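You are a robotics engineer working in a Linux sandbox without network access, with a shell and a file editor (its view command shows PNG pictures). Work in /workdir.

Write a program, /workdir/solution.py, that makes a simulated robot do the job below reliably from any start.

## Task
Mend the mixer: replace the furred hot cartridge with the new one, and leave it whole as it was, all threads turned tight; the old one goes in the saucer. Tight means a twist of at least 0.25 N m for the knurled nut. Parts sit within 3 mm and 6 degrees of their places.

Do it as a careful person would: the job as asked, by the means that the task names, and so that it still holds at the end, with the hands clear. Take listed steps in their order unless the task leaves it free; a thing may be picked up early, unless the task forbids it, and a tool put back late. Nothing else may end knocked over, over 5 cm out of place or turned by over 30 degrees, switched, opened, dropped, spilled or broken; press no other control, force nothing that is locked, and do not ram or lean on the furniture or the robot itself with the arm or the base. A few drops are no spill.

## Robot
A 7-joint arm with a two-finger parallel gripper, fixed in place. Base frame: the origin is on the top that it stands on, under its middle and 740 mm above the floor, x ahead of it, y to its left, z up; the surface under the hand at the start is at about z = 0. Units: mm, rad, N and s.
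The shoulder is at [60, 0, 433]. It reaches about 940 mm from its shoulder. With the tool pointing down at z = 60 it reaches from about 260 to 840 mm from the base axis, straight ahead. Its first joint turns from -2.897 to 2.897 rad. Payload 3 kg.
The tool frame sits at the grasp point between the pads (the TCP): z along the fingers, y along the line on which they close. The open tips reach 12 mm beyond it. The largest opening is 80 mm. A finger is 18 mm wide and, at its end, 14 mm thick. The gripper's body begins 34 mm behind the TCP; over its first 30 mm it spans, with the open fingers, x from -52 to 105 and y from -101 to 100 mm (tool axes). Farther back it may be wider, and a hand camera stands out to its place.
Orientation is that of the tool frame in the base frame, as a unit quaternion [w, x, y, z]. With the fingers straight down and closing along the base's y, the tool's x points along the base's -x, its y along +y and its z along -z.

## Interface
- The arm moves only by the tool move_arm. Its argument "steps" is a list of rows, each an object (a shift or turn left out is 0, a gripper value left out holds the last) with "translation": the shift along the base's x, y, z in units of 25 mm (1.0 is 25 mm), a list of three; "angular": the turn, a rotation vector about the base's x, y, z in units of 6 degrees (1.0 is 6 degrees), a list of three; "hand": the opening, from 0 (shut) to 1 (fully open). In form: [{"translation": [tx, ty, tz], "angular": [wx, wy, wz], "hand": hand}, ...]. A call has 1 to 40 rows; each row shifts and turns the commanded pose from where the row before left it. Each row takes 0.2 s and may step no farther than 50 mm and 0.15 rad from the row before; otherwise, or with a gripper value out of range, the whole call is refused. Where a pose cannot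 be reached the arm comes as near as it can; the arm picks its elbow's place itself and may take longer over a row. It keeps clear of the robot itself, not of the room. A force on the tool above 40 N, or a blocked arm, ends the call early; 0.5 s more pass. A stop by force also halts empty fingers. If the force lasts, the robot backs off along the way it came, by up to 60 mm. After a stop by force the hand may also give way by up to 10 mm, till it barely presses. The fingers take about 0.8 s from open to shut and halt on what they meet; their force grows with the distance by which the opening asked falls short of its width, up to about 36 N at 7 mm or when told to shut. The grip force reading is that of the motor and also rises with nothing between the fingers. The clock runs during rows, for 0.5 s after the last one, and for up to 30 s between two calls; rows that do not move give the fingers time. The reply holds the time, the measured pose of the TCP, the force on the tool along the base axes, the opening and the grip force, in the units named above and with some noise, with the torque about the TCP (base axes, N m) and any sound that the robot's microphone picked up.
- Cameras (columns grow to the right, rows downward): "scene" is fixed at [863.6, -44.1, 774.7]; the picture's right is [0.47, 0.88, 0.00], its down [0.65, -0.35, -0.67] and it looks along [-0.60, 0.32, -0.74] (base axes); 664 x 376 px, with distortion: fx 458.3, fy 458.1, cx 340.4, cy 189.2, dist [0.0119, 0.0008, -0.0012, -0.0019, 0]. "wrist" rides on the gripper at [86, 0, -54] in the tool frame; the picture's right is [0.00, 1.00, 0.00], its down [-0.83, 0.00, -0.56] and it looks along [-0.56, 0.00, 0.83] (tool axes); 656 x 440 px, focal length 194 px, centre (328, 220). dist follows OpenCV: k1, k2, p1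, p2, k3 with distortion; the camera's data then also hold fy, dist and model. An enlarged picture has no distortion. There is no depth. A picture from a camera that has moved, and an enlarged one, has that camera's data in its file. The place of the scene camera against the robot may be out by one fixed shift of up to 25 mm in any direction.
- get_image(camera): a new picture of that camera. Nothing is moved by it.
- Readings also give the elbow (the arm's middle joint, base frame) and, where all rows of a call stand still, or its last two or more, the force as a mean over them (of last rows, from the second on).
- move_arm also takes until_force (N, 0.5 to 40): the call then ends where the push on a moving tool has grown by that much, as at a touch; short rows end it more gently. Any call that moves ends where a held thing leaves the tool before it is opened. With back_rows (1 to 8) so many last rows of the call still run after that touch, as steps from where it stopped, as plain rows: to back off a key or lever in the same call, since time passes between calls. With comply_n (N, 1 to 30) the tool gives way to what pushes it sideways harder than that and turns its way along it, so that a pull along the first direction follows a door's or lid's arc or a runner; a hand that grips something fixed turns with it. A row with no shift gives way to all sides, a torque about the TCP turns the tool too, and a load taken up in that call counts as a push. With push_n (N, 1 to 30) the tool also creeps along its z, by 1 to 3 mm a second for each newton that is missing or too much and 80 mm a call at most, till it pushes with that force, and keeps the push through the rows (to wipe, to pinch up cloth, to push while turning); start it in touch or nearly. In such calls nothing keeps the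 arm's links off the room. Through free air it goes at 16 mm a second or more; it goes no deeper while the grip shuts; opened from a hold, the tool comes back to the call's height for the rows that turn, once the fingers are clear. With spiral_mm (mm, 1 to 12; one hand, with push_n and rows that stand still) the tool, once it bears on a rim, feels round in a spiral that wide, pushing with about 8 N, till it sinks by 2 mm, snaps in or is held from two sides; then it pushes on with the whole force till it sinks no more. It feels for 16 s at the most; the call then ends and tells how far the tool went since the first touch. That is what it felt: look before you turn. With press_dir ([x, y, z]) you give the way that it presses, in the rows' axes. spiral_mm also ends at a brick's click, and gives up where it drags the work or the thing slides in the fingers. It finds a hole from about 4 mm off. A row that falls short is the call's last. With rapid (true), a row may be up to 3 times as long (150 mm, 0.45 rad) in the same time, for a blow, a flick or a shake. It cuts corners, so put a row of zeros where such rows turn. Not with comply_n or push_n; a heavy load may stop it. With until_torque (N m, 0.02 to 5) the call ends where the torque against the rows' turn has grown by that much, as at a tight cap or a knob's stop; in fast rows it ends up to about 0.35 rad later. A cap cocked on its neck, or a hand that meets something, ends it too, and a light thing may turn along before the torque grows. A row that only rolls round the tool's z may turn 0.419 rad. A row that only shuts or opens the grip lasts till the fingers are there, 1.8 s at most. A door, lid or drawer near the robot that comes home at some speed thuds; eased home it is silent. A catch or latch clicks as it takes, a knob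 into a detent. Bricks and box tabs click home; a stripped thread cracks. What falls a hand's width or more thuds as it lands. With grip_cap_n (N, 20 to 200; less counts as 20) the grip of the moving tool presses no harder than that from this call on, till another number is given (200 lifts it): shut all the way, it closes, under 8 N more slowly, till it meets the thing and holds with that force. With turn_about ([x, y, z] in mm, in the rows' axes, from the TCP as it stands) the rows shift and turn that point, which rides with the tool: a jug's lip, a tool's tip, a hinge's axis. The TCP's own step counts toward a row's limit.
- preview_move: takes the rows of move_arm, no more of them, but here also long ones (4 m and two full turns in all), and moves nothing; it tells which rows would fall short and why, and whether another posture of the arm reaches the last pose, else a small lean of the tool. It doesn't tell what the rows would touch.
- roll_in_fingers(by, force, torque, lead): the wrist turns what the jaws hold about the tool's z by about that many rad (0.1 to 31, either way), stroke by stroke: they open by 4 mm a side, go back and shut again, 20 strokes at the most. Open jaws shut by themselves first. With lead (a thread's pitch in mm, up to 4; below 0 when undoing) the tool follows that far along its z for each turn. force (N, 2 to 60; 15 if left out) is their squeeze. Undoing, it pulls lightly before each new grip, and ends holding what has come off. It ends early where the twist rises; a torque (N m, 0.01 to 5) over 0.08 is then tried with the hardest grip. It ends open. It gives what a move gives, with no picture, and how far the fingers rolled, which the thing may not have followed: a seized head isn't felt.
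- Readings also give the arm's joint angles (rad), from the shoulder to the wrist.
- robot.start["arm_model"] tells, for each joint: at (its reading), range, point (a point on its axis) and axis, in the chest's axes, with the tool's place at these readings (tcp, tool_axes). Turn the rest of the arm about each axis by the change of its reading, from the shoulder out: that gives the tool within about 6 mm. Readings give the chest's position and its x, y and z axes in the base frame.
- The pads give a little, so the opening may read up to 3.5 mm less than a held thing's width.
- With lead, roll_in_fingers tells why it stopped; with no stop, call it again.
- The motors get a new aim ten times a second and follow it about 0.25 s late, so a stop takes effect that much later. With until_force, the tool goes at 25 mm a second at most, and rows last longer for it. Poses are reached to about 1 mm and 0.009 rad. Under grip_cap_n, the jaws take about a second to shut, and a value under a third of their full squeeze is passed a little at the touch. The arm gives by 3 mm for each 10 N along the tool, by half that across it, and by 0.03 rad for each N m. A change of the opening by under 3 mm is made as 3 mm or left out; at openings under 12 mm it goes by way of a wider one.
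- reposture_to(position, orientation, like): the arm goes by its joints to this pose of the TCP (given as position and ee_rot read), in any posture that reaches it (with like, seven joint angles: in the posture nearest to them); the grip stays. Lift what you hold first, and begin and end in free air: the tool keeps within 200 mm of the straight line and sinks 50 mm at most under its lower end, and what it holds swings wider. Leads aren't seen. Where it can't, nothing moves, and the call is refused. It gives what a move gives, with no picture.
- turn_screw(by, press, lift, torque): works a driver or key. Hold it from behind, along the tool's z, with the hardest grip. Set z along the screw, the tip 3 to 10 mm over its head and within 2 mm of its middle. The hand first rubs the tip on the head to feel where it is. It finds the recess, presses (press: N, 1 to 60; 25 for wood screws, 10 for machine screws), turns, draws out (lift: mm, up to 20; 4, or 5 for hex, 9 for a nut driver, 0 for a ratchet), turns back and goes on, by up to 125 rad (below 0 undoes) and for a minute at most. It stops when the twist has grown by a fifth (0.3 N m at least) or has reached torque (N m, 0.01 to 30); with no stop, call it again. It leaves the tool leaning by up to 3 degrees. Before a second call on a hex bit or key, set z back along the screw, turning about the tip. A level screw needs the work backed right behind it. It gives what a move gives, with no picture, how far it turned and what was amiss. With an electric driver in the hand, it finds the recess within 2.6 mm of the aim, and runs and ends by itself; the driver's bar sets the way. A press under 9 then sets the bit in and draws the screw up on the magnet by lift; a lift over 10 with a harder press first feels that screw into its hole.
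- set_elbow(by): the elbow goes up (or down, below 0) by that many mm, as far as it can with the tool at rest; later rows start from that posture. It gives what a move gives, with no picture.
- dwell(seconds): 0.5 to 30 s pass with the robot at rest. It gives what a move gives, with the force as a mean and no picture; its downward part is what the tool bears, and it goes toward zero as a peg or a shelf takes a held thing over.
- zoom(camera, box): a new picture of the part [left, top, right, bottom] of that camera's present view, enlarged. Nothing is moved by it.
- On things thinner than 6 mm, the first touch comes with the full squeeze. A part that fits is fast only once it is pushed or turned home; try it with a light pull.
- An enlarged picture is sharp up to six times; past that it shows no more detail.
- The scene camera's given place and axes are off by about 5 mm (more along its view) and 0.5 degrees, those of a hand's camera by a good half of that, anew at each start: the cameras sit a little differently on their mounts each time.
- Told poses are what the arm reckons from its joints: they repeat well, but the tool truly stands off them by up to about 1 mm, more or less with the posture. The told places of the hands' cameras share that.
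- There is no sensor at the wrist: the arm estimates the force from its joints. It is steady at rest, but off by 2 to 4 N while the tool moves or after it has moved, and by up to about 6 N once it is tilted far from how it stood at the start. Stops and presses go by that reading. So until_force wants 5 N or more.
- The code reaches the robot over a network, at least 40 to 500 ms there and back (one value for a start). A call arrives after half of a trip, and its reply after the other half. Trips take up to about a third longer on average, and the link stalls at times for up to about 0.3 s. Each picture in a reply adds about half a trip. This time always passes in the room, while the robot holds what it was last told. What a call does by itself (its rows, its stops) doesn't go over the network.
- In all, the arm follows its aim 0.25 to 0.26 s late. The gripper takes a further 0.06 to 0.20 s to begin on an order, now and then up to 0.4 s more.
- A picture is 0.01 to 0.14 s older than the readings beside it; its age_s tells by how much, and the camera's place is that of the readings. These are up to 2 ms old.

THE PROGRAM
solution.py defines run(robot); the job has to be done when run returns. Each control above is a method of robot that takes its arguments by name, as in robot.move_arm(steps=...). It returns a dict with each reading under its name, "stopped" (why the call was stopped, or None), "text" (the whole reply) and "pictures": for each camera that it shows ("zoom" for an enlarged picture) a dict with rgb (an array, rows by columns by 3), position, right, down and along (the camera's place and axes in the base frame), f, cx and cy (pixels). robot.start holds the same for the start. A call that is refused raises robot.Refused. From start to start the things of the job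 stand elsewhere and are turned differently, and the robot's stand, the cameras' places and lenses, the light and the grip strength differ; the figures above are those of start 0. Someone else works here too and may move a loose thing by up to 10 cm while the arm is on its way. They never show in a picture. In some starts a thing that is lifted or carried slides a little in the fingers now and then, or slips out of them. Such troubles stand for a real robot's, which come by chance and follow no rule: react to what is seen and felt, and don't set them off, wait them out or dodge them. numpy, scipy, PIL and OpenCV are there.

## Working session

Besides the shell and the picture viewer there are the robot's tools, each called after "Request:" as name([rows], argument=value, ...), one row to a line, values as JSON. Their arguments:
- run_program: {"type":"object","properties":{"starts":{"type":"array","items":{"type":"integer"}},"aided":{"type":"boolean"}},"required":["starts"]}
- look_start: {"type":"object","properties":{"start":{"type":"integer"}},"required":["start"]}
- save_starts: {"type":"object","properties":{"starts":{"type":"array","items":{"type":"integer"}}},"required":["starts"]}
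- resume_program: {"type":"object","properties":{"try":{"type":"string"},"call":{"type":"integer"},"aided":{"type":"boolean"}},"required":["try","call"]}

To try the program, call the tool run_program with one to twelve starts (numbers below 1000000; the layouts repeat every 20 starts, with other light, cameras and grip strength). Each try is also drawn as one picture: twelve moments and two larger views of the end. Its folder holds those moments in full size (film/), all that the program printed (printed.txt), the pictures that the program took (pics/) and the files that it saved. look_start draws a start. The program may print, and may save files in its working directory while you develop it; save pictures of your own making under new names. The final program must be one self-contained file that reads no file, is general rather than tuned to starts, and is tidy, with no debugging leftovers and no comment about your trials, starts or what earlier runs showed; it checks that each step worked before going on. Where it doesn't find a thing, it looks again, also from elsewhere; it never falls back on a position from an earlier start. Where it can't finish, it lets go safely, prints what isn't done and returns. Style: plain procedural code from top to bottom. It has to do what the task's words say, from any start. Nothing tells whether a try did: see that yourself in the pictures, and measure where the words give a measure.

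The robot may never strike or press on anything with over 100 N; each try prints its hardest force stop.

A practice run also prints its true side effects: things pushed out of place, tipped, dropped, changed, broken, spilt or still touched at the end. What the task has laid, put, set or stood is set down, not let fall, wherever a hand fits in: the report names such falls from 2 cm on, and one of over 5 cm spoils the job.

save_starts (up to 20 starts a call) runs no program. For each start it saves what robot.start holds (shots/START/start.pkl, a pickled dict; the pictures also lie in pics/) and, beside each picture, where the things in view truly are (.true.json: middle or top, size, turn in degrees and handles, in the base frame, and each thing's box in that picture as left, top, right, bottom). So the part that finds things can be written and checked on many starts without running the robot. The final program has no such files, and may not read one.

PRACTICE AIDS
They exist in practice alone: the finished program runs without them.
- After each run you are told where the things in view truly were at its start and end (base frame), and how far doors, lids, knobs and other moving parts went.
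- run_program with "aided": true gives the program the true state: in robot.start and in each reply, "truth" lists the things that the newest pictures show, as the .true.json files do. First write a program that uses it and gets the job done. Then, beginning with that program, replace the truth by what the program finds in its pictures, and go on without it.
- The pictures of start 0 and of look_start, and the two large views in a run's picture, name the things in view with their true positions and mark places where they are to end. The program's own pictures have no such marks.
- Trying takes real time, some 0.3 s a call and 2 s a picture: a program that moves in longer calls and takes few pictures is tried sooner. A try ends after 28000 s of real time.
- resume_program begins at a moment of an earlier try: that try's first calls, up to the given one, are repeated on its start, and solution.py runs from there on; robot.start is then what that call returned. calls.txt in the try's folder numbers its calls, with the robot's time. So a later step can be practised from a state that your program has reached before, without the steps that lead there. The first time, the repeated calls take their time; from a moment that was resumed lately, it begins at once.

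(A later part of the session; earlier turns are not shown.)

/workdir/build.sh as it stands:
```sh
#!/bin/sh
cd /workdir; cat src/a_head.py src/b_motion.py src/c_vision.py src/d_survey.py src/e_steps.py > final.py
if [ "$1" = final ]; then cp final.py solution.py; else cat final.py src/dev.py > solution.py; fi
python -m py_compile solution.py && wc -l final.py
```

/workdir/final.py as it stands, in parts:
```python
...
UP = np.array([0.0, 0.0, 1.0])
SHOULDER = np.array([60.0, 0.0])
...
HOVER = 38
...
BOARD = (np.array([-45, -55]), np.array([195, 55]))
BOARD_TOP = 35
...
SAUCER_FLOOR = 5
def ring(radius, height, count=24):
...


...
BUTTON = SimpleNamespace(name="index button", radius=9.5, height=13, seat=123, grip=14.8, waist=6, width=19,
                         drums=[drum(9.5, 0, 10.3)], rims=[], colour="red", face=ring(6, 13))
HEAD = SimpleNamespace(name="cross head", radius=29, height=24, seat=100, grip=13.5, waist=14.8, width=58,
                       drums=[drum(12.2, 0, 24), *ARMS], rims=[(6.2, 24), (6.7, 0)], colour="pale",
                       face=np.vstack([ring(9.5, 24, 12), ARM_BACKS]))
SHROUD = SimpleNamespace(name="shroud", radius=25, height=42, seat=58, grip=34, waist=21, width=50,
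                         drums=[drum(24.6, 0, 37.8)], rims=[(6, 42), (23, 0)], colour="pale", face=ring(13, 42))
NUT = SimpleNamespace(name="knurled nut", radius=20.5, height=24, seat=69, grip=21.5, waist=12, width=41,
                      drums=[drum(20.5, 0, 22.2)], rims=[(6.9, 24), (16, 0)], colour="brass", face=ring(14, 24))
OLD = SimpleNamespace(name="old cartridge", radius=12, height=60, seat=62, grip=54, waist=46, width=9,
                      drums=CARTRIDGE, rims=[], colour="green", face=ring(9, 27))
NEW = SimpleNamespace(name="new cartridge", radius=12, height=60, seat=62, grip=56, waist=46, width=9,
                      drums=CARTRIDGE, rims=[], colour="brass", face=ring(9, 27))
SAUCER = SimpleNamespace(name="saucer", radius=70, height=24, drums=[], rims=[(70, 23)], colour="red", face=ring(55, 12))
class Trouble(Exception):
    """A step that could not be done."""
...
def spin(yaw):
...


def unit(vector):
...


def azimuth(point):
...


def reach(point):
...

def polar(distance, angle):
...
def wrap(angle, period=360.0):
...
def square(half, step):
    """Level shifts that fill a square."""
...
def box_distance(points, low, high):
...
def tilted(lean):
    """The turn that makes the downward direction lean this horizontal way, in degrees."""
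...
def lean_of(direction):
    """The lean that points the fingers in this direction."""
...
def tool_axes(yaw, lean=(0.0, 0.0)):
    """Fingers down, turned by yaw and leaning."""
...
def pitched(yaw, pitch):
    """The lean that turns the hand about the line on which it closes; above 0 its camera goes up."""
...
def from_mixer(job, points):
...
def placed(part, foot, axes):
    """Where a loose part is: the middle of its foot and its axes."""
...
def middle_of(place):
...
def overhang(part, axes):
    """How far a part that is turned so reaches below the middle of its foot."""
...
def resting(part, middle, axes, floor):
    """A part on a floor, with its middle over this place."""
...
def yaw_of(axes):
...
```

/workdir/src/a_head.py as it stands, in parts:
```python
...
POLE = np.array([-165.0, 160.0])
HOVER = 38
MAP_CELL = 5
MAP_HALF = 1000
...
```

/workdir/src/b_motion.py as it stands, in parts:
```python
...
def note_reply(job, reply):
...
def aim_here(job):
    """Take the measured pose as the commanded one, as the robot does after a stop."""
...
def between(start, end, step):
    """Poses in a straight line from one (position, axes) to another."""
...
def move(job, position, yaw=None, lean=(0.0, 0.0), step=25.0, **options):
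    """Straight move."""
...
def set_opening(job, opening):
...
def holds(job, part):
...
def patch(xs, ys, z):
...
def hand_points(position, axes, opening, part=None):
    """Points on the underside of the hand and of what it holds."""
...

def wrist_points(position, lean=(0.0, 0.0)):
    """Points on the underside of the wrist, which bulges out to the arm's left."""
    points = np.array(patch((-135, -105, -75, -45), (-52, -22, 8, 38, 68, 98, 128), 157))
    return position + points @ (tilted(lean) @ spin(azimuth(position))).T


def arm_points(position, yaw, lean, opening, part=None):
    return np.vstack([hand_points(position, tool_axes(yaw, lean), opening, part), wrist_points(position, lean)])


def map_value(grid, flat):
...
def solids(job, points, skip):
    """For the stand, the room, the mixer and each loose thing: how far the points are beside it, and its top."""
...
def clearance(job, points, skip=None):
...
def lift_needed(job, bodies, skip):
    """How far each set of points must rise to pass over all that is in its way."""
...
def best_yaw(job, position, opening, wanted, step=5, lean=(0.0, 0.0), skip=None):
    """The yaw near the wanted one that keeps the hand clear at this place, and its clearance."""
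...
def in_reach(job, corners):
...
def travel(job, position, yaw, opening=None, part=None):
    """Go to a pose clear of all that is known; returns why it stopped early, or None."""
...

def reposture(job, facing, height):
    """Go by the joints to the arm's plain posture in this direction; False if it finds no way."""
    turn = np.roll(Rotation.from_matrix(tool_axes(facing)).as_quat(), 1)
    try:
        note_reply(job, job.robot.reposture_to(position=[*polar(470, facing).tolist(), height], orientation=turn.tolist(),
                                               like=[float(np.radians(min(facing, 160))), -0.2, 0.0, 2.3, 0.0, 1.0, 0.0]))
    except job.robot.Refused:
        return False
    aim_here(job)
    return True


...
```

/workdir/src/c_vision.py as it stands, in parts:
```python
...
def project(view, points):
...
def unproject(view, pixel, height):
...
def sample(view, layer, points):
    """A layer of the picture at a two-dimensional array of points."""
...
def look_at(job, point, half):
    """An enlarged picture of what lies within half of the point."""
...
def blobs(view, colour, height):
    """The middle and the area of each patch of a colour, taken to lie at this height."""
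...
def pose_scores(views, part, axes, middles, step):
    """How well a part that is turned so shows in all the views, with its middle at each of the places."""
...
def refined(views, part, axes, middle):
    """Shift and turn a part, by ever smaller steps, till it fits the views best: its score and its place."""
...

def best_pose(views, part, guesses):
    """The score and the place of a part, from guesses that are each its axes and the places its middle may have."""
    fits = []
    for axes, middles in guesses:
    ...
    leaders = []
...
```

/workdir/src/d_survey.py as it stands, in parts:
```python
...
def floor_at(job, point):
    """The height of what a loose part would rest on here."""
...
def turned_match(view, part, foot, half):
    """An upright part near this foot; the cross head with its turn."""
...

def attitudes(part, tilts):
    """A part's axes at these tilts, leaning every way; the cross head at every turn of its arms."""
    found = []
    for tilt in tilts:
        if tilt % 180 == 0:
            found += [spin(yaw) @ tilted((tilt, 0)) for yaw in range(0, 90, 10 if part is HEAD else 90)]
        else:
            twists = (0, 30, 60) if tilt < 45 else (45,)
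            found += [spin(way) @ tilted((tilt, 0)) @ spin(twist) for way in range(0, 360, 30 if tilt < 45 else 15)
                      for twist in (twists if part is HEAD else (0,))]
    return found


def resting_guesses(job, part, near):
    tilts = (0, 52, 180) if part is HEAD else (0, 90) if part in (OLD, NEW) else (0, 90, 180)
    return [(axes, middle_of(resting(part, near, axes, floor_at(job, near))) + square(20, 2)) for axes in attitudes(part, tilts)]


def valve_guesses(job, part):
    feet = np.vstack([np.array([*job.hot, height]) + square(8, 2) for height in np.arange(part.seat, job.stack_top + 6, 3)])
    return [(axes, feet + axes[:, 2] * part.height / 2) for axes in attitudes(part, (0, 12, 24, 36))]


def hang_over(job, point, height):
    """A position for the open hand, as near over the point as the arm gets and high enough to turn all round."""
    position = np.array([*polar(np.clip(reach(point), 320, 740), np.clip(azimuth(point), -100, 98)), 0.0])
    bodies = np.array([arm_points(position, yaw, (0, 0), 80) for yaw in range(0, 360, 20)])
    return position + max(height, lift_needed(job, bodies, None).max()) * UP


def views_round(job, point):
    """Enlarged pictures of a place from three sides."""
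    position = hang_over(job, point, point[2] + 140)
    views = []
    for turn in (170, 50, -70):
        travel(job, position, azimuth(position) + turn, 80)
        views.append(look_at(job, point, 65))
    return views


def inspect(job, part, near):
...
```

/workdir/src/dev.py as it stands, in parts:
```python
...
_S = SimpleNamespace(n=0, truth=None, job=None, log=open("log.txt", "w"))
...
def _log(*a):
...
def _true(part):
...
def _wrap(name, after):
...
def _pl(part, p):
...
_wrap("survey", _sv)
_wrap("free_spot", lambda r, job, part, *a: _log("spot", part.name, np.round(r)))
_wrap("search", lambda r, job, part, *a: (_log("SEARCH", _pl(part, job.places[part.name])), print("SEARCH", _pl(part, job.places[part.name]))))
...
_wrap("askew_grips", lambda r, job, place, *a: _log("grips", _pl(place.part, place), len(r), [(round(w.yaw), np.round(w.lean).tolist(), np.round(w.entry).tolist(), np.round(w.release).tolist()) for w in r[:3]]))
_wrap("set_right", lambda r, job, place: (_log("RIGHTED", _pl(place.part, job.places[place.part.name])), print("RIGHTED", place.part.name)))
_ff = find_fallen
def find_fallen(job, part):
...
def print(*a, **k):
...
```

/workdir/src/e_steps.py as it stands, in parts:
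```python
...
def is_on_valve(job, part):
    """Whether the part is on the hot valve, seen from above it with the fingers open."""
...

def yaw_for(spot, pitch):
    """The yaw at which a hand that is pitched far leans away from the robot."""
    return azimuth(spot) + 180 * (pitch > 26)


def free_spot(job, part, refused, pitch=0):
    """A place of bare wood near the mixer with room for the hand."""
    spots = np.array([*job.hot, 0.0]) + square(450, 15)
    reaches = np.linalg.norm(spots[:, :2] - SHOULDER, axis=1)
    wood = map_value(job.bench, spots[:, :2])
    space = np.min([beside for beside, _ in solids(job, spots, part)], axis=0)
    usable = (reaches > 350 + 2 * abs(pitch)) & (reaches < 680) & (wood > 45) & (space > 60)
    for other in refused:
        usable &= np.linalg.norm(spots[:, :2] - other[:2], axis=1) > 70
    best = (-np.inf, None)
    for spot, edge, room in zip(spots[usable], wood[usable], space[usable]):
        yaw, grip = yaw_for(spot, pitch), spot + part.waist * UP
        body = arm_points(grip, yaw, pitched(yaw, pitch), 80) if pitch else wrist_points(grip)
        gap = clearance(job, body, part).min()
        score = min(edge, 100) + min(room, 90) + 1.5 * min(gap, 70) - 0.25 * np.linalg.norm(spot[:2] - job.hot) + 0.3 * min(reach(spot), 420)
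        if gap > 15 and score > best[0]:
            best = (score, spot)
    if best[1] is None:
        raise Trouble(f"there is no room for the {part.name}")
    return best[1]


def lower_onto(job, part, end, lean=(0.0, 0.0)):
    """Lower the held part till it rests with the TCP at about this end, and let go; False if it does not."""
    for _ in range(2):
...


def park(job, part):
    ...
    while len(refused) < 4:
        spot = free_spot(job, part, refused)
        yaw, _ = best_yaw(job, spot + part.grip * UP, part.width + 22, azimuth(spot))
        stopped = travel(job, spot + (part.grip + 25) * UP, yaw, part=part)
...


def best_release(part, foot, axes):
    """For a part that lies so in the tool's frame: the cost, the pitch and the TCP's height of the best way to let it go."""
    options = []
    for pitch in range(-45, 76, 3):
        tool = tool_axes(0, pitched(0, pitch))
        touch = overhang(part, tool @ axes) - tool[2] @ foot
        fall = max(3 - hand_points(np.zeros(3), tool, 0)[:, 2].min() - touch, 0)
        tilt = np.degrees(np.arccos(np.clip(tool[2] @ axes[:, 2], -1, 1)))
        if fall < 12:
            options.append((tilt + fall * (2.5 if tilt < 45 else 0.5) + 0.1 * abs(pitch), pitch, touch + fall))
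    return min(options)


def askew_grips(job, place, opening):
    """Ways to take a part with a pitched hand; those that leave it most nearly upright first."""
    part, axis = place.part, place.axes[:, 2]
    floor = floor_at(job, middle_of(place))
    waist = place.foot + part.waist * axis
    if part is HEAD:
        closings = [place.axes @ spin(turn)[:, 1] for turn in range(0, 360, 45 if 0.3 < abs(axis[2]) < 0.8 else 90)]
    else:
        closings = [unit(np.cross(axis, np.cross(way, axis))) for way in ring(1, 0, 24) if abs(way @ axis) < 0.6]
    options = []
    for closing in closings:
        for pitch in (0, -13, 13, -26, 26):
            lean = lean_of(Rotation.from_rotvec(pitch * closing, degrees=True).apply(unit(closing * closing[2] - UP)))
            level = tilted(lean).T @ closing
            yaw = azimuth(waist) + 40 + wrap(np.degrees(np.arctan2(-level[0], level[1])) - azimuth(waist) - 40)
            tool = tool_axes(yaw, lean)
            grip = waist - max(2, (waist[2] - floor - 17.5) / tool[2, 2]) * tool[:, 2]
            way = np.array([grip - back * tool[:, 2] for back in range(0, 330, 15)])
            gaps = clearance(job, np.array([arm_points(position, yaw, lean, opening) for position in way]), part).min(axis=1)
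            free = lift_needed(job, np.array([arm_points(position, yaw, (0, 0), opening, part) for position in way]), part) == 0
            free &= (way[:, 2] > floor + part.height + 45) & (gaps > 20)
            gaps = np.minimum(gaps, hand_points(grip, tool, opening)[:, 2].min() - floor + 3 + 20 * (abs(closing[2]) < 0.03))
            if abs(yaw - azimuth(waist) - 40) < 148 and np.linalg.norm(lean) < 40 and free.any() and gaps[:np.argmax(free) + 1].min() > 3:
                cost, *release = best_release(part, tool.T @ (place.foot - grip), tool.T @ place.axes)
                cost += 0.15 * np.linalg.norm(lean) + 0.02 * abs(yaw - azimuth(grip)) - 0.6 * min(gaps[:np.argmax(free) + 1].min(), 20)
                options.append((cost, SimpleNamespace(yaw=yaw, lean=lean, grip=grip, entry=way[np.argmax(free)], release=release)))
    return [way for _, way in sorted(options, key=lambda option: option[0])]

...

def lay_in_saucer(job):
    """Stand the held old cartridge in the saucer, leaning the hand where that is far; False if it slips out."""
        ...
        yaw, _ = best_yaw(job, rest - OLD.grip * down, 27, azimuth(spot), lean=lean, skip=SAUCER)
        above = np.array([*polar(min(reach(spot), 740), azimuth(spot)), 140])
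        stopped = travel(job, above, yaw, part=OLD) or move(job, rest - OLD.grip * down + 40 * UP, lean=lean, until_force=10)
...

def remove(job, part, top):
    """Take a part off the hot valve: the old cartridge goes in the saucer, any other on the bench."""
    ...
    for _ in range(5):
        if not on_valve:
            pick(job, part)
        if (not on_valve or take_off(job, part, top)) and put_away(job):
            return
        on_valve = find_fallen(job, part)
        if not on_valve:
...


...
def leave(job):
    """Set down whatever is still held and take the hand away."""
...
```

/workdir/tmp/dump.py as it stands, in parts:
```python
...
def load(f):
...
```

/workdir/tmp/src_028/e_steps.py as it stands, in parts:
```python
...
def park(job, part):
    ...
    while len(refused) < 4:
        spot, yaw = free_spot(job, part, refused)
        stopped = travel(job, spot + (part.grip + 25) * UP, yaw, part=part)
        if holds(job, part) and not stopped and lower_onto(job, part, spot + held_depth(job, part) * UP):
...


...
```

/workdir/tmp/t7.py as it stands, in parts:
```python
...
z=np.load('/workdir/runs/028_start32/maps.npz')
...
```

View /workdir/runs/030_start29/film.png

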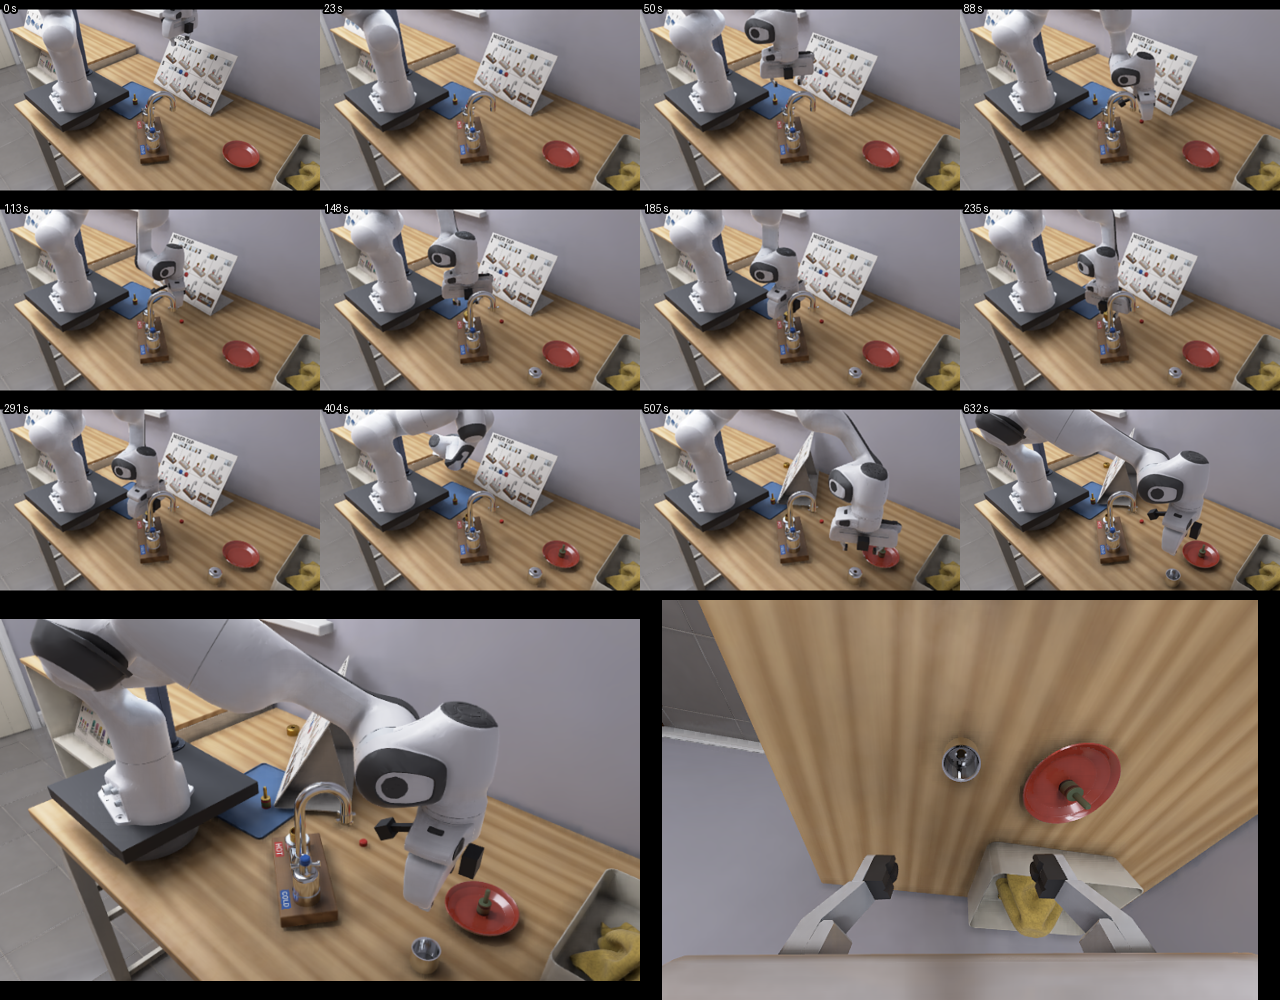

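```bash
cd /workdir
python - <<'E'
import re
p='src/d_survey.py';s=open(p).read()
i=s.index('def attitudes(');
s=s[:i]+'''def attitudes(part, tilts):
    """A part's axes at these tilts, leaning every way; the cross head with its arms as they can lie."""
    found = []
    for tilt in tilts:
        if tilt % 180 == 0:
            found += [spin(yaw) @ tilted((tilt, 0)) for yaw in range(0, 90, 10 if part is HEAD else 90)]
        else:
            twists = (0,) if part is not HEAD or tilt == 90 else (45,) if tilt > 45 else (0, 30, 60)
            found += [spin(way) @ tilted((tilt, 0)) @ spin(twist) for way in range(0, 360, 15 if tilt > 45 else 30) for twist in twists]
    return found


def resting_guesses(job, part, near):
    tilts = (0, 50, 90, 180) if part is HEAD else (0, 90) if part in (OLD, NEW) else (0, 90, 180)
    return [(axes, middle_of(resting(part, near, axes, floor_at(job, near))) + square(20, 2)) for axes in attitudes(part, tilts)]


def valve_guesses(job, part):
    feet = np.vstack([np.array([*job.hot, height]) + square(10, 2) for height in np.arange(part.seat, job.stack_top + 6, 3)])
    return [(axes, feet + axes[:, 2] * part.height / 2) for axes in attitudes(part, (0, 12, 24, 36, 90, 180) if part is BUTTON else (0, 12, 24, 36))]


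def stands(job, place):
    return place.axes[2, 2] > 0.985 and abs(place.foot[2] - floor_at(job, place.foot)) < 6


def hang_over(job, point, height):
    """A position for the open hand, as near over the point as the arm gets and high enough to turn all round."""
    position = np.array([*polar(np.clip(reach(point), 320, 740), np.clip(azimuth(point), -100, 98)), 0.0])
    bodies = np.array([arm_points(position, yaw, (0, 0), 80) for yaw in range(0, 360, 20)])
    return position + max(height, lift_needed(job, bodies, None).max()) * UP


def inspect(job, part, point, guesses):
    """Look at a point from three sides; True if the part is there, and then note how it lies."""
    position = hang_over(job, point, point[2] + 140)
    views = []
    for turn in (150, 40, -70):
        travel(job, position, azimuth(position) + turn, 80)
        views.append(look_at(job, point, 65))
    score, place = best_pose(views, part, guesses)
    if score > 0.55:
        job.places[part.name] = place
    return score > 0.55


def suspects(job, view, part):
    """The places in a picture at which the part may lie, the likeliest first."""
    found = []
    for high, area in sorted(blobs(view, part.colour, BOARD_TOP + 12), key=lambda blob: -blob[1]):
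        point = high if floor_at(job, high) == BOARD_TOP else unproject(view, project(view, high), 12)
        on_bench = sample(view, view.colours["wood"] + view.colours["blue"] + view.colours["red"], point + ring(part.radius + 15, 0)[None]).mean() > 0.3
        taken = [other for _, other in found] + [middle_of(place) for place in job.places.values() if place.part is not SAUCER]
        if 15 < area < 5000 and on_bench and all(np.linalg.norm(point[:2] - other[:2]) > 22 for other in taken):
            score, _, middle = max(rough_poses([view], part, resting_guesses(job, part, point)), key=lambda fit: fit[0])
            found.append((score, middle))
    return [middle for score, middle in sorted(found, key=lambda fit: -fit[0]) if score > 0.35]


def search(job, part, near):
    """Look all round a place for a part that has been moved or has fallen."""
    job.places.pop(part.name, None)
    if np.linalg.norm(near[:2] - job.hot) < 60 and inspect(job, part, np.array([*job.hot, job.stack_top - 10]), valve_guesses(job, part)):
        return
    tried = []
    for shift in ((0, 0), (-40, 130), (-40, -130), (150, 0), (-150, 0), (0, 330), (0, -330), (330, 150), (330, -150)):
        target = np.array([*near[:2], 0.0]) + spin(azimuth(near)) @ [*shift, 0]
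        position = hang_over(job, target, 300)
        travel(job, position, azimuth(position), 80)
        points = [point for point in suspects(job, look_at(job, target, 170), part) if all(np.linalg.norm(point - other) > 12 for other in tried)]
        for point in points[:2]:
            if inspect(job, part, point, resting_guesses(job, part, point)):
                return
            tried.append(point)
    raise Trouble(f"the {part.name} is lost")
'''
open(p,'w').write(s)

p='src/c_vision.py';s=open(p).read()
i=s.index('def best_pose(')
s=s[:i]+'''def rough_poses(views, part, guesses):
    """The best score, axes and middle for each guess: a part's axes and the places that its middle may have."""
    fits = []
    for axes, middles in guesses:
        scores = pose_scores(views, part, axes, middles, 2)
        fits.append((scores.max(), axes, middles[np.argmax(scores)]))
    return fits


def best_pose(views, part, guesses):
    """The score and the place of a part, refined from the best few guesses that differ."""
    leaders = []
    for _, axes, middle in sorted(rough_poses(views, part, guesses), key=lambda fit: -fit[0]):
        if len(leaders) < 5 and all(axes[:, 2] @ other[:, 2] < 0.9 for other, _ in leaders):
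            leaders.append((axes, middle))
    return max((refined(views, part, axes, middle) for axes, middle in leaders), key=lambda fit: fit[0])
'''
open(p,'w').write(s)

p='src/e_steps.py';s=open(p).read()
a=s.index('def yaw_for(');b=s.index('def lower_onto(')
s=s[:a]+'''def yaw_for(spot, pitch):
    """The yaw at which a pitched hand points in toward the robot, the way that its wrist bends freely."""
    return azimuth(spot) + 180 * (pitch < -13)


def free_spot(job, part, refused, pitch=0):
    """A bare place near the mixer with room for the hand."""
    spots = np.array([*job.hot, 0.0]) + square(450, 15)
    reaches = np.linalg.norm(spots[:, :2] - SHOULDER, axis=1)
    bare = np.maximum(map_value(job.bench, spots[:, :2]), map_value(job.tray, spots[:, :2]) * (abs(pitch) > 26))
    space = np.min([beside for beside, _ in solids(job, spots, part)], axis=0)
    usable = (reaches > 350 - abs(pitch)) & (reaches < 680 - 2.6 * abs(pitch)) & (bare > 45) & (space > 60)
    for other in refused:
        usable &= np.linalg.norm(spots[:, :2] - other[:2], axis=1) > 70
    best = (-np.inf, None)
    for spot, edge, room in zip(spots[usable], bare[usable], space[usable]):
        yaw, grip = yaw_for(spot, pitch), spot + 25 * UP
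        body = np.vstack([arm_points(grip, yaw, pitched(yaw, share * pitch), 80) for share in (0, 0.5, 1)]) if pitch else wrist_points(grip - 10 * UP)
        gap = clearance(job, body, part).min()
        score = min(edge, 100) + min(room, 90) + 1.5 * min(gap, 70) - 0.25 * np.linalg.norm(spot[:2] - job.hot) + 0.3 * min(reach(spot), 420)
        if gap > 15 and abs(azimuth(spot)) < 100 and score > best[0]:
            best = (score, spot + floor_at(job, spot) * UP)
    if best[1] is None:
        raise Trouble(f"there is no room for the {part.name}")
    return best[1]


'''+s[b:]
a=s.index('def best_release(');b=s.index('def lay_in_saucer(')
s=s[:a]+'''def best_release(part, foot, axes):
    """For a part that lies so in the tool's frame: the cost, the pitch and the TCP's height of the best way to let it go.

    It is stood up if it can be, else laid on its side, from where the next grip can stand it up.
    """
    options = []
    for pitch in range(-44, 71, 2):
        tool = tool_axes(0, pitched(0, pitch))
        touch = overhang(part, tool @ axes) - tool[2] @ foot
        fall = max(3 - hand_points(np.zeros(3), tool, 0)[:, 2].min() - touch, 0)
        tilt = np.degrees(np.arccos(np.clip(tool[2] @ axes[:, 2], -1, 1)))
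        if fall < 12:
            options.append((min(tilt, 60 + 1.5 * abs(tilt - 90)) + 2.5 * fall + 0.3 * abs(pitch), pitch, touch + fall))
    return min(options)


def askew_grips(job, place, opening):
    """Ways to take a part with a pitched hand; those that leave it most nearly upright first."""
    part, axis = place.part, place.axes[:, 2]
    floor = place.foot[2] - overhang(part, place.axes)
    waist = place.foot + part.waist * axis
    beneath = SimpleNamespace(**vars(job))
    if np.linalg.norm(place.foot[:2] - job.hot) < 25:
        beneath.stack_top = floor
    if part is HEAD:
        closings = [place.axes @ spin(turn)[:, 1] for turn in range(0, 360, 45 if 0.3 < abs(axis[2]) < 0.8 else 90)]
    else:
        closings = [unit(np.cross(axis, np.cross(way, axis))) for way in ring(1, 0, 24) if abs(way @ axis) < 0.6]
    options = []
    for closing in closings:
        for pitch in (0, -14, 14, -28, 28):
            lean = lean_of(Rotation.from_rotvec(pitch * closing, degrees=True).apply(unit(closing * closing[2] - UP)))
            level = tilted(lean).T @ closing
            yaw = azimuth(waist) + 40 + wrap(np.degrees(np.arctan2(-level[0], level[1])) - azimuth(waist) - 40)
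            if abs(yaw - azimuth(waist) - 40) > 148 or np.linalg.norm(lean) > 40:
                continue
            tool = tool_axes(yaw, lean)
            grip = waist - max(2, (waist[2] - floor - 17.5) / tool[2, 2]) * tool[:, 2]
            way = np.array([grip - back * tool[:, 2] for back in range(0, 330, 15)])
            gaps = clearance(beneath, np.array([arm_points(position, yaw, lean, opening) for position in way]), part).min(axis=1)
            free = lift_needed(job, np.array([arm_points(position, yaw, (0, 0), opening, part) for position in way]), part) == 0
            free &= (way[:, 2] > floor + part.height + 45) & (gaps > 20)
            gap = gaps[:np.argmax(free) + 1].min()
            if free.any() and gap > 3 and hand_points(grip, tool, opening)[:, 2].min() > floor_at(job, waist) + 1:
                cost, *release = best_release(part, tool.T @ (place.foot - grip), tool.T @ place.axes)
                outward = max(lean @ unit(waist[:2] - SHOULDER), 0)
                cost += 0.15 * np.linalg.norm(lean) + 0.5 * outward + 0.02 * abs(yaw - azimuth(grip)) - 0.6 * min(gap, 20)
                options.append((cost, SimpleNamespace(yaw=yaw, lean=lean, grip=grip, entry=way[np.argmax(free)], release=release)))
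    return [way for _, way in sorted(options, key=lambda option: option[0])]


def take_askew(job, place):
    """Lift a part with a pitched hand; returns the way it is held, or None if it is not in the fingers."""
    opening = min(2 * place.part.radius + 22, 80)
    for way in askew_grips(job, place, opening)[:8]:
        tool = tool_axes(way.yaw, way.lean)
        if travel(job, way.entry, way.yaw, opening) or not in_reach(job, between((way.entry, tool), (way.grip, tool), 30)):
            continue
        stopped = move(job, way.entry, lean=way.lean, until_force=15) or move(job, way.grip, lean=way.lean, step=10, until_force=10)
        if not stopped:
            set_opening(job, 0)
        move(job, way.entry, lean=way.lean, step=10, until_force=20)
        move(job, way.entry, until_force=20)
        raise_elbow(job)
        return None if stopped or job.reply["opening"] < 4 else way
    raise Trouble(f"the {place.part.name} is out of the hand's reach")


def set_right(job, place):
    """Take a part that lies askew or out of plain reach to a free spot, as nearly upright as can be; returns where it may be now."""
    part, way = place.part, take_askew(job, place)
    if not way:
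        return middle_of(place)
    job.held = part
    del job.places[part.name]
    pitch, height = way.release
    refused = []
    while len(refused) < 4:
        spot = free_spot(job, part, refused, pitch)
        yaw = yaw_for(spot, pitch)
        lean, above = pitched(yaw, pitch), spot + (height + 30) * UP
        stopped = travel(job, above + 15 * UP, yaw, part=part) or move(job, above, lean=lean, until_force=15)
        if not stopped and job.reply["opening"] > 4:
            move(job, spot + (height - 2) * UP, lean=lean, step=3, until_force=6)
        end = job.tcp
        if job.reply["opening"] < 4 or end[2] < spot[2] + height + 10:
            job.held = None
            set_opening(job, 2 * part.radius + 18)
            note_reply(job, job.robot.dwell(seconds=1))
            move(job, job.aim - 45 * job.axes[:, 2], lean=lean, step=10, until_force=15)
            move(job, job.aim + 70 * UP, lean=lean)
            move(job, job.aim)
            return end
        move(job, above, lean=lean)
        move(job, above + 15 * UP)
        refused.append(spot)
    raise Trouble(f"the {part.name} cannot be set down")


def pick(job, part):
    """Grip a loose part from above, wherever and however it lies now."""
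    opening = min(part.width + 22, 80)
    for attempt in range(12):
        place = job.places[part.name]
        foot = np.array([*place.foot[:2], floor_at(job, place.foot)])
        grip = foot + part.grip * UP
        yaw, gap = best_yaw(job, grip, opening, yaw_of(place.axes), 90 if part is HEAD else 5, skip=part)
        if not stands(job, place) or min(gap, clearance(job, wrist_points(grip), part).min() - 8) < 2:
            search(job, part, set_right(job, place) if attempt else middle_of(place))
            continue
        stopped = travel(job, grip + HOVER * UP, yaw, opening)
        seen = turned_match(look_at(job, middle_of(place), 50), part, foot, 14)
        if not seen:
            search(job, part, foot)
            seen = job.places[part.name]
        if not stands(job, seen):
            continue
        if part is HEAD:
            yaw += wrap(yaw_of(seen.axes) - yaw, 90)
        job.places[part.name] = placed(part, seen.foot, spin(yaw))
        grip[:2] = seen.foot[:2]
        if stopped or np.linalg.norm(seen.foot - foot) > 6 or travel(job, grip + HOVER * UP, yaw, opening):
            continue
        if not move(job, grip, step=10, until_force=10):
            set_opening(job, 0)
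            if holds(job, part):
                del job.places[part.name]
                job.held = part
                return
            set_opening(job, opening)
        move(job, grip + HOVER * UP)
        search(job, part, foot)
    raise Trouble(f"the {part.name} cannot be picked up")


def find_fallen(job, part):
    """After a slip: True if the part is on its seat on the hot valve, else find where it lies."""
    job.held, fell, top = None, job.tcp, job.stack_top
    job.stack_top = max(top, part.seat + part.height)
    note_reply(job, job.robot.dwell(seconds=2))
    if np.linalg.norm(fell[:2] - job.hot) < 30 and is_on_valve(job, part):
        return True
    job.stack_top = top
    search(job, part, fell)
    return False


'''+s[b:]
s=s.replace("azimuth(spot)), 140])","azimuth(spot)), 105])")
s=s.replace('''        if not on_valve:
            job.stack_top = top
            if part is not OLD:
                return
''','''        if not on_valve and lies_well(job, job.places[part.name]):
            return
''')
s=s.replace('''def remove(job''','''def lies_well(job, place):
    """Whether a part that has fallen can stay where it is."""
    if place.part is OLD:
        return floor_at(job, middle_of(place)) == SAUCER_FLOOR
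    return stands(job, place) and box_distance(from_mixer(job, place.foot), *BOARD) > 40


def remove(job''')
open(p,'w').write(s)

p='src/b_motion.py';s=open(p).read()
s=s.replace('''def reposture(job''','''def raise_elbow(job):
    note_reply(job, job.robot.set_elbow(by=200))
    aim_here(job)


def reposture(job''')
open(p,'w').write(s)

p='src/dev.py';s=open(p).read()
s=s.replace('''(_log("RIGHTED", _pl(place.part, job.places[place.part.name])), print("RIGHTED", place.part.name))''','''(_log("RIGHTED", place.part.name, np.round(r)), print("RIGHTED", place.part.name))''')
s=s.replace('''_ff = find_fallen''','''_wrap("best_pose", lambda r, views, part, *a: _log(f"pose {r[0]:.2f} mid {np.round(middle_of(r[1]), 1)} axis {np.round(r[1].axes[:, 2], 2)}", _pl(part, r[1])))
_wrap("suspects", lambda r, job, view, part: _log("suspects", part.name, np.round(r).tolist()))
_ff = find_fallen''')
open(p,'w').write(s)
E
./build.sh
cat > tmp/t9.py <<'E'
exec(open('/workdir/tmp/v.py').read())
import re
for run in sorted(glob.glob('/workdir/runs/028_start*')+glob.glob('/workdir/runs/029_start*')+glob.glob('/workdir/runs/022_start*')):
    try: z=np.load(run+'/maps.npz');z['tray']
    except Exception as e: print(run,e);continue
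    d=load(sorted(glob.glob(run+'/d*_held_depth.pkl'))[0]) if glob.glob(run+'/d*_held_depth.pkl') else None
    if d is None: continue
    L=open(run+'/log.txt').read()
    job=SimpleNamespace(hot=d['hot'],mixer_yaw=d['yaw'],room=z['room'],bench=z['bench'],tray=z['tray'],places={},stack_top=122)
    num=lambda s:np.array(s.split(),float)
    job.places['saucer']=placed(SAUCER,num(re.search(r"survey.*?saucer \[([^\]]*)\]",L)[1]),np.eye(3))
    job.places[NEW.name]=placed(NEW,num(re.search(r"survey.*?new cartridge \[([^\]]*)\]",L)[1]),np.eye(3))
    for p in (BUTTON,HEAD,SHROUD,NUT): job.places[p.name]=placed(p,free_spot(job,p,[]),np.eye(3))
    out=[]
    for pitch in (-35,40,62):
        try: s=free_spot(job,NUT,[],pitch);out.append((pitch,s.round().tolist(),round(np.linalg.norm(s[:2]-job.hot))))
        except Trouble: out.append((pitch,None))
    print(run[-7:],job.hot.round(),out)
E
python tmp/t9.py; python tmp/t7.py
```

```text
1294 final.py
/workdir/runs/022_start21 'tray is not a file in the archive'
/workdir/runs/022_start22 'tray is not a file in the archive'
/workdir/runs/022_start23 'tray is not a file in the archive'
/workdir/runs/022_start24 'tray is not a file in the archive'
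/workdir/runs/022_start25 'tray is not a file in the archive'
/workdir/runs/022_start26 'tray is not a file in the archive'
/workdir/runs/022_start28 'tray is not a file in the archive'
/workdir/runs/022_start29 'tray is not a file in the archive'
/workdir/runs/028_start24 [Errno 2] No such file or directory: '/workdir/runs/028_start24/maps.npz'
start29 [332. 166.] [(-35, [587.0, -14.0, 0.0], 312), (40, [587.0, -14.0, 0.0], 312), (62, [572.0, -29.0, 0.0], 309)]
start30 [217. 414.] [(-35, [472.0, 399.0, 0.0], 255), (40, [472.0, 399.0, 0.0], 255), (62, None)]
start31 [475. -79.] [(-35, [325.0, 341.0, 0.0], 446), (40, [295.0, 341.0, 0.0], 457), (62, [220.0, 371.0, 0.0], 517)]
start32 [439. 240.] [(-35, [124.0, 510.0, 0.0], 415), (40, [139.0, 510.0, 0.0], 404), (62, [-11.0, 420.0, 0.0], 485)]
start33 [215. 468.] [(-35, [440.0, 438.0, 0.0], 227), (40, [440.0, 423.0, 0.0], 229), (62, [260.0, 243.0, 0.0], 229)]
start34 [437. 229.] [(-35, [17.0, 484.0, 0.0], 491), (40, [2.0, 469.0, 0.0], 497), (62, [572.0, -56.0, 0.0], 315)]
start35 [303. 350.] [(-35, [633.0, 65.0, 0.0], 436), (40, [618.0, 80.0, 0.0], 415), (62, [528.0, 155.0, 0.0], 298)]
start36 [509. 170.] [(-35, [644.0, 5.0, 0.0], 213), (40, [239.0, 500.0, 0.0], 426), (62, [194.0, 500.0, 0.0], 456)]
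start37 [419. 301.] [(-35, [-16.0, 511.0, 0.0], 483), (40, [-16.0, 496.0, 0.0], 477), (62, [-16.0, 466.0, 0.0], 465)]
start38 [296. 261.] [(-35, [551.0, 51.0, 0.0], 330), (40, [551.0, 51.0, 0.0], 330), (62, [536.0, 36.0, 0.0], 329)]
start39 [343. 196.] [(-35, [598.0, 1.0, 0.0], 321), (40, [598.0, 1.0, 0.0], 321), (62, [553.0, -44.0, 0.0], 319)]
start24 [ 97. 490.] [(-35, [307.0, 520.0, 0.0], 212), (40, [277.0, 520.0, 0.0], 182), (62, [307.0, 280.0, 0.0], 297)]
start29 [332. 167.] [(-35, [587.0, -13.0, 0.0], 312), (40, [587.0, -13.0, 0.0], 312), (62, [572.0, -43.0, 0.0], 319)]
start44 [100. 487.] [(-35, [310.0, 532.0, 0.0], 215), (40, [310.0, 517.0, 0.0], 212), (62, [310.0, 277.0, 0.0], 297)]
-8.97746249581272
90 [ -0. -14.] [-85. 336.  52.] [-85. 369. 183.] [14. 48.]
75 [ -4. -14.] [-85. 336.  52.] [-77. 365. 168.] [14. 48.]
60 [ -7. -12.] [-85. 336.  52.] [-70. 362. 168.] [14. 48.]
105 [  4. -14.] [-85. 336.  52.] [-95. 372. 197.] [14. 48.]
45 [-10. -10.] [-85. 336.  52.] [-64. 357. 168.] [14. 48.]
3.83982515335083
index button down -90 [ -0. -28.] [500.   7.  18.] [54. 19.] tilt 98.0 touch 19
index button lie+ 0 [28.  0.] [496.  -0.  18.] [52. 17.] tilt 10.0 touch 13
index button lie- 180 [-28.  -0.] [504.   0.  18.] [52. 17.] tilt 10.0 touch 13
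index button lie y -90 [  0. -28.] [500.   4.  18.] [52. 17.] tilt 10.0 touch 13
cross head down -90 [ -0. -28.] [500.   4.  18.] [62. 32.] tilt 90.0 touch 32
cross head lie+ 0 [28.  0.] [496.   0.  29.] [54. 18.] tilt 8.0 touch 18
cross head lie- 180 [-28.  -0.] [504.   0.  29.] [54. 18.] tilt 8.0 touch 18
cross head lie y -90 [  0. -28.] [500.   4.  29.] [54. 18.] tilt 8.0 touch 18
shroud down -90 [ -0. -28.] [500.   1.  19.] [60. 26.] tilt 92.0 touch 26
shroud lie+ 0 [28.  0.] [499.  -0.  26.] [58. 24.] tilt 4.0 touch 24
shroud lie- 180 [-28.  -0.] [501.   0.  26.] [58. 24.] tilt 4.0 touch 24
shroud lie y -90 [  0. -28.] [500.   1.  26.] [58. 24.] tilt 4.0 touch 24
knurled nut down -90 [ -0. -28.] [500.   4.  18.] [60. 25.] tilt 92.0 touch 25
knurled nut lie+ 0 [28.  0.] [499.  -0.  22.] [52. 17.] tilt 10.0 touch 17
knurled nut lie- 180 [-28.  -0.] [501.   0.  22.] [52. 17.] tilt 10.0 touch 17
knurled nut lie y -90 [  0. -28.] [500.   1.  22.] [52. 17.] tilt 10.0 touch 17
new cartridge down -90 [ -0. -28.] [500.   3.  18.] [54. 18.] tilt 98.0 touch 13
new cartridge lie+ 0 [14.  0.] [483.  -0.  18.] [70. 49.] tilt 6.0 touch 49
new cartridge lie- 180 [-28.  -0.] [519.   0.  18.] [62. 49.] tilt 0.0 touch 49
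new cartridge lie y -90 [ -0. -28.] [500.  19.  18.] [62. 49.] tilt 0.0 touch 49
```

```bash
cd /workdir && python - <<'E'
p='src/b_motion.py';s=open(p).read()
a=s.index('def wrist_points(');b=s.index('def arm_points(')
s=s[:a]+'''def wrist_points(position, lean=(0.0, 0.0)):
    """Points on the underside of the wrist, which lies toward the forearm and bulges out to its left."""
    points = np.array(patch((-135, -105, -75, -45), (-52, -22, 8, 38, 68, 98, 128), 157))
    return position + points @ (tilted(lean) @ spin(azimuth(polar(FOREARM_LEAN, azimuth(position)) - lean))).T


'''+s[b:]
open(p,'w').write(s)
p='src/a_head.py';s=open(p).read()
s=s.replace("HOVER = 38\n","FOREARM_LEAN = 30\nHOVER = 38\n")
open(p,'w').write(s)
p='src/e_steps.py';s=open(p).read()
a=s.index('def yaw_for(');b=s.index('def lower_onto(')
s=s[:a]+'''def free_spot(job, part, refused, pitch=0):
    """A bare place near the mixer with room for the hand, and a yaw at which the wrist bends freely to this pitch there."""
    spots = np.array([*job.hot, 0.0]) + square(450, 15)
    reaches = np.linalg.norm(spots[:, :2] - SHOULDER, axis=1)
    bare = np.maximum(map_value(job.bench, spots[:, :2]), map_value(job.tray, spots[:, :2]) * (abs(pitch) > 26))
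    space = np.min([beside for beside, _ in solids(job, spots, part)], axis=0)
    usable = (reaches > 350 - abs(pitch)) & (reaches < 680) & (bare > 45) & (space > 60)
    for other in refused:
        usable &= np.linalg.norm(spots[:, :2] - other[:2], axis=1) > 70
    best = (-np.inf, None, None)
    for spot, edge, room in zip(spots[usable], bare[usable], space[usable]):
        for turn in (0, -30, -60, 30, 60) if pitch else (0,):
            yaw, grip = azimuth(spot) + turn + 180 * (pitch < -14), spot + 15 * UP
            if abs(azimuth(spot)) > 100 or yaw > azimuth(spot) + 188 or reach(spot[:2] - 2.6 * pitched(yaw, pitch)) > 680:
                continue
            bodies = [arm_points(grip + 10 * UP, yaw, pitched(yaw, share * pitch), 80) for share in (0, 0.5, 1)] if pitch else [wrist_points(grip)]
            gap = clearance(job, np.vstack(bodies), part).min()
            score = min(edge, 100) + min(room, 90) + 1.5 * min(gap, 70) - 0.25 * np.linalg.norm(spot[:2] - job.hot) + 0.3 * min(reach(spot), 420) - 0.5 * abs(turn)
            if gap > 15 and score > best[0]:
                best = (score, spot + floor_at(job, spot) * UP, yaw)
    if best[1] is None:
        raise Trouble(f"there is no room for the {part.name}")
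    return best[1:]


'''+s[b:]
s=s.replace('''        spot = free_spot(job, part, refused)
        yaw, _ = best_yaw(job, spot + part.grip * UP, part.width + 22, azimuth(spot))''','''        spot, yaw = free_spot(job, part, refused)
        yaw, _ = best_yaw(job, spot + part.grip * UP, part.width + 22, yaw)''')
s=s.replace('''        spot = free_spot(job, part, refused, pitch)
        yaw = yaw_for(spot, pitch)
''','''        spot, yaw = free_spot(job, part, refused, pitch)
''')
open(p,'w').write(s)
p='src/dev.py';s=open(p).read()
s=s.replace('_log("spot", part.name, np.round(r))','_log("spot", part.name, np.round(r[0]), round(r[1] - azimuth(r[0])))')
open(p,'w').write(s)
E
./build.sh; sed -i 's/free_spot(job,p,\[\])/free_spot(job,p,[])[0]/; s/s=free_spot(job,NUT,\[\],pitch);out.append((pitch,s.round().tolist(),/s,y=free_spot(job,NUT,[],pitch);out.append((pitch,s.round().tolist(),round(y-azimuth(s)),/; s/+glob.glob(.\/workdir\/runs\/022_start\*.)//' tmp/t9.py; time python tmp/t9.py
cat > tmp/exp2.py <<'E'
def run(robot):
    job = _resume(robot)
    def see(part, tag, near):
        search(job, part, near); place = job.places[part.name]; t = _true(part) or dict(centre=0, yaw=0, tilt=-1)
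        print(tag, part.name, _S.n, f"mid {np.round(middle_of(place), 1)} axis {np.round(place.axes[:, 2], 2)} tilt {np.degrees(np.arccos(place.axes[2, 2])):.0f} true {t['centre']} {t['yaw']} {t['tilt']}")
        return place
    def inverted(place):
        axes = place.axes @ np.diag([1.0, -1.0, -1.0])
        return placed(place.part, middle_of(place) - axes[:, 2] * place.part.height / 2, axes)
    for part in (NUT, SHROUD, HEAD, BUTTON, NEW):
        try:
            place = see(part, "start", middle_of(job.places[part.name]))
            for _ in range(2):
                fake = inverted(place)
                if part is NEW: part.waist = 14
                if part is HEAD: part.waist = 24 - 14.8
                near = set_right(job, fake)
                part.waist = {"new cartridge": 46, "cross head": 14.8}.get(part.name, part.waist)
                place = see(part, "tipped", near)
                if part is NEW: break
            for _ in range(3):
                place = see(part, "righted", set_right(job, place))
                if stands(job, place): break
        except Trouble as e:
            print("trouble", e)
            leave(job)
E
tmp/mkexp.sh runs/029_start29/job180.pkl tmp/exp2.py; sed -i 's/, print("SEARCH".*name\]))))$/,))/; s/, print("RIGHTED", place.part.name)//' solution.py; python -m py_compile solution.py
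```

```text
1292 final.py
/workdir/runs/028_start24 [Errno 2] No such file or directory: '/workdir/runs/028_start24/maps.npz'
start29 [332. 166.] [(-35, [587.0, -14.0, 0.0], 180, 312), (40, [587.0, -14.0, 0.0], 0, 312), (62, [572.0, -29.0, 0.0], 0, 309)]
start30 [217. 414.] [(-35, [472.0, 399.0, 0.0], 180, 255), (40, [472.0, 399.0, 0.0], 0, 255), (62, [397.0, 249.0, 0.0], -60, 244)]
start31 [475. -79.] [(-35, [325.0, 341.0, 0.0], 180, 446), (40, [295.0, 341.0, 0.0], 0, 457), (62, [295.0, 341.0, 0.0], 30, 457)]
start32 [439. 240.] [(-35, [124.0, 510.0, 0.0], 180, 415), (40, [139.0, 510.0, 0.0], 0, 404), (62, [-11.0, 420.0, 0.0], 0, 485)]
start33 [215. 468.] [(-35, [440.0, 438.0, 0.0], 180, 227), (40, [440.0, 423.0, 0.0], 0, 229), (62, [260.0, 243.0, 0.0], 0, 229)]
start34 [437. 229.] [(-35, [17.0, 484.0, 0.0], 180, 491), (40, [2.0, 469.0, 0.0], 0, 497), (62, [572.0, -56.0, 0.0], 0, 315)]
start35 [303. 350.] [(-35, [633.0, 65.0, 0.0], 180, 436), (40, [618.0, 80.0, 0.0], 0, 415), (62, [528.0, 155.0, 0.0], 0, 298)]
start36 [509. 170.] [(-35, [644.0, 5.0, 0.0], 180, 213), (40, [239.0, 500.0, 0.0], 0, 426), (62, [194.0, 500.0, 0.0], 0, 456)]
start37 [419. 301.] [(-35, [-16.0, 511.0, 0.0], 180, 483), (40, [-16.0, 496.0, 0.0], 0, 477), (62, [-16.0, 466.0, 0.0], 0, 465)]
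start38 [296. 261.] [(-35, [551.0, 51.0, 0.0], 180, 330), (40, [551.0, 51.0, 0.0], 0, 330), (62, [536.0, 36.0, 0.0], 0, 329)]
start39 [343. 196.] [(-35, [598.0, 1.0, 0.0], 180, 321), (40, [598.0, 1.0, 0.0], 0, 321), (62, [553.0, -44.0, 0.0], 0, 319)]
start24 [ 97. 490.] [(-35, [307.0, 520.0, 0.0], 180, 212), (40, [277.0, 520.0, 0.0], 0, 182), (62, [307.0, 280.0, 0.0], 0, 297)]
start29 [332. 167.] [(-35, [587.0, -13.0, 0.0], 180, 312), (40, [587.0, -13.0, 0.0], 0, 312), (62, [572.0, -43.0, 0.0], 0, 319)]
start44 [100. 487.] [(-35, [310.0, 532.0, 0.0], 180, 215), (40, [310.0, 517.0, 0.0], 0, 212), (62, [310.0, 277.0, 0.0], 0, 297)]
428626 solution.py
real	2m20.098s
user	2m20.142s
sys	0m0.125s
```

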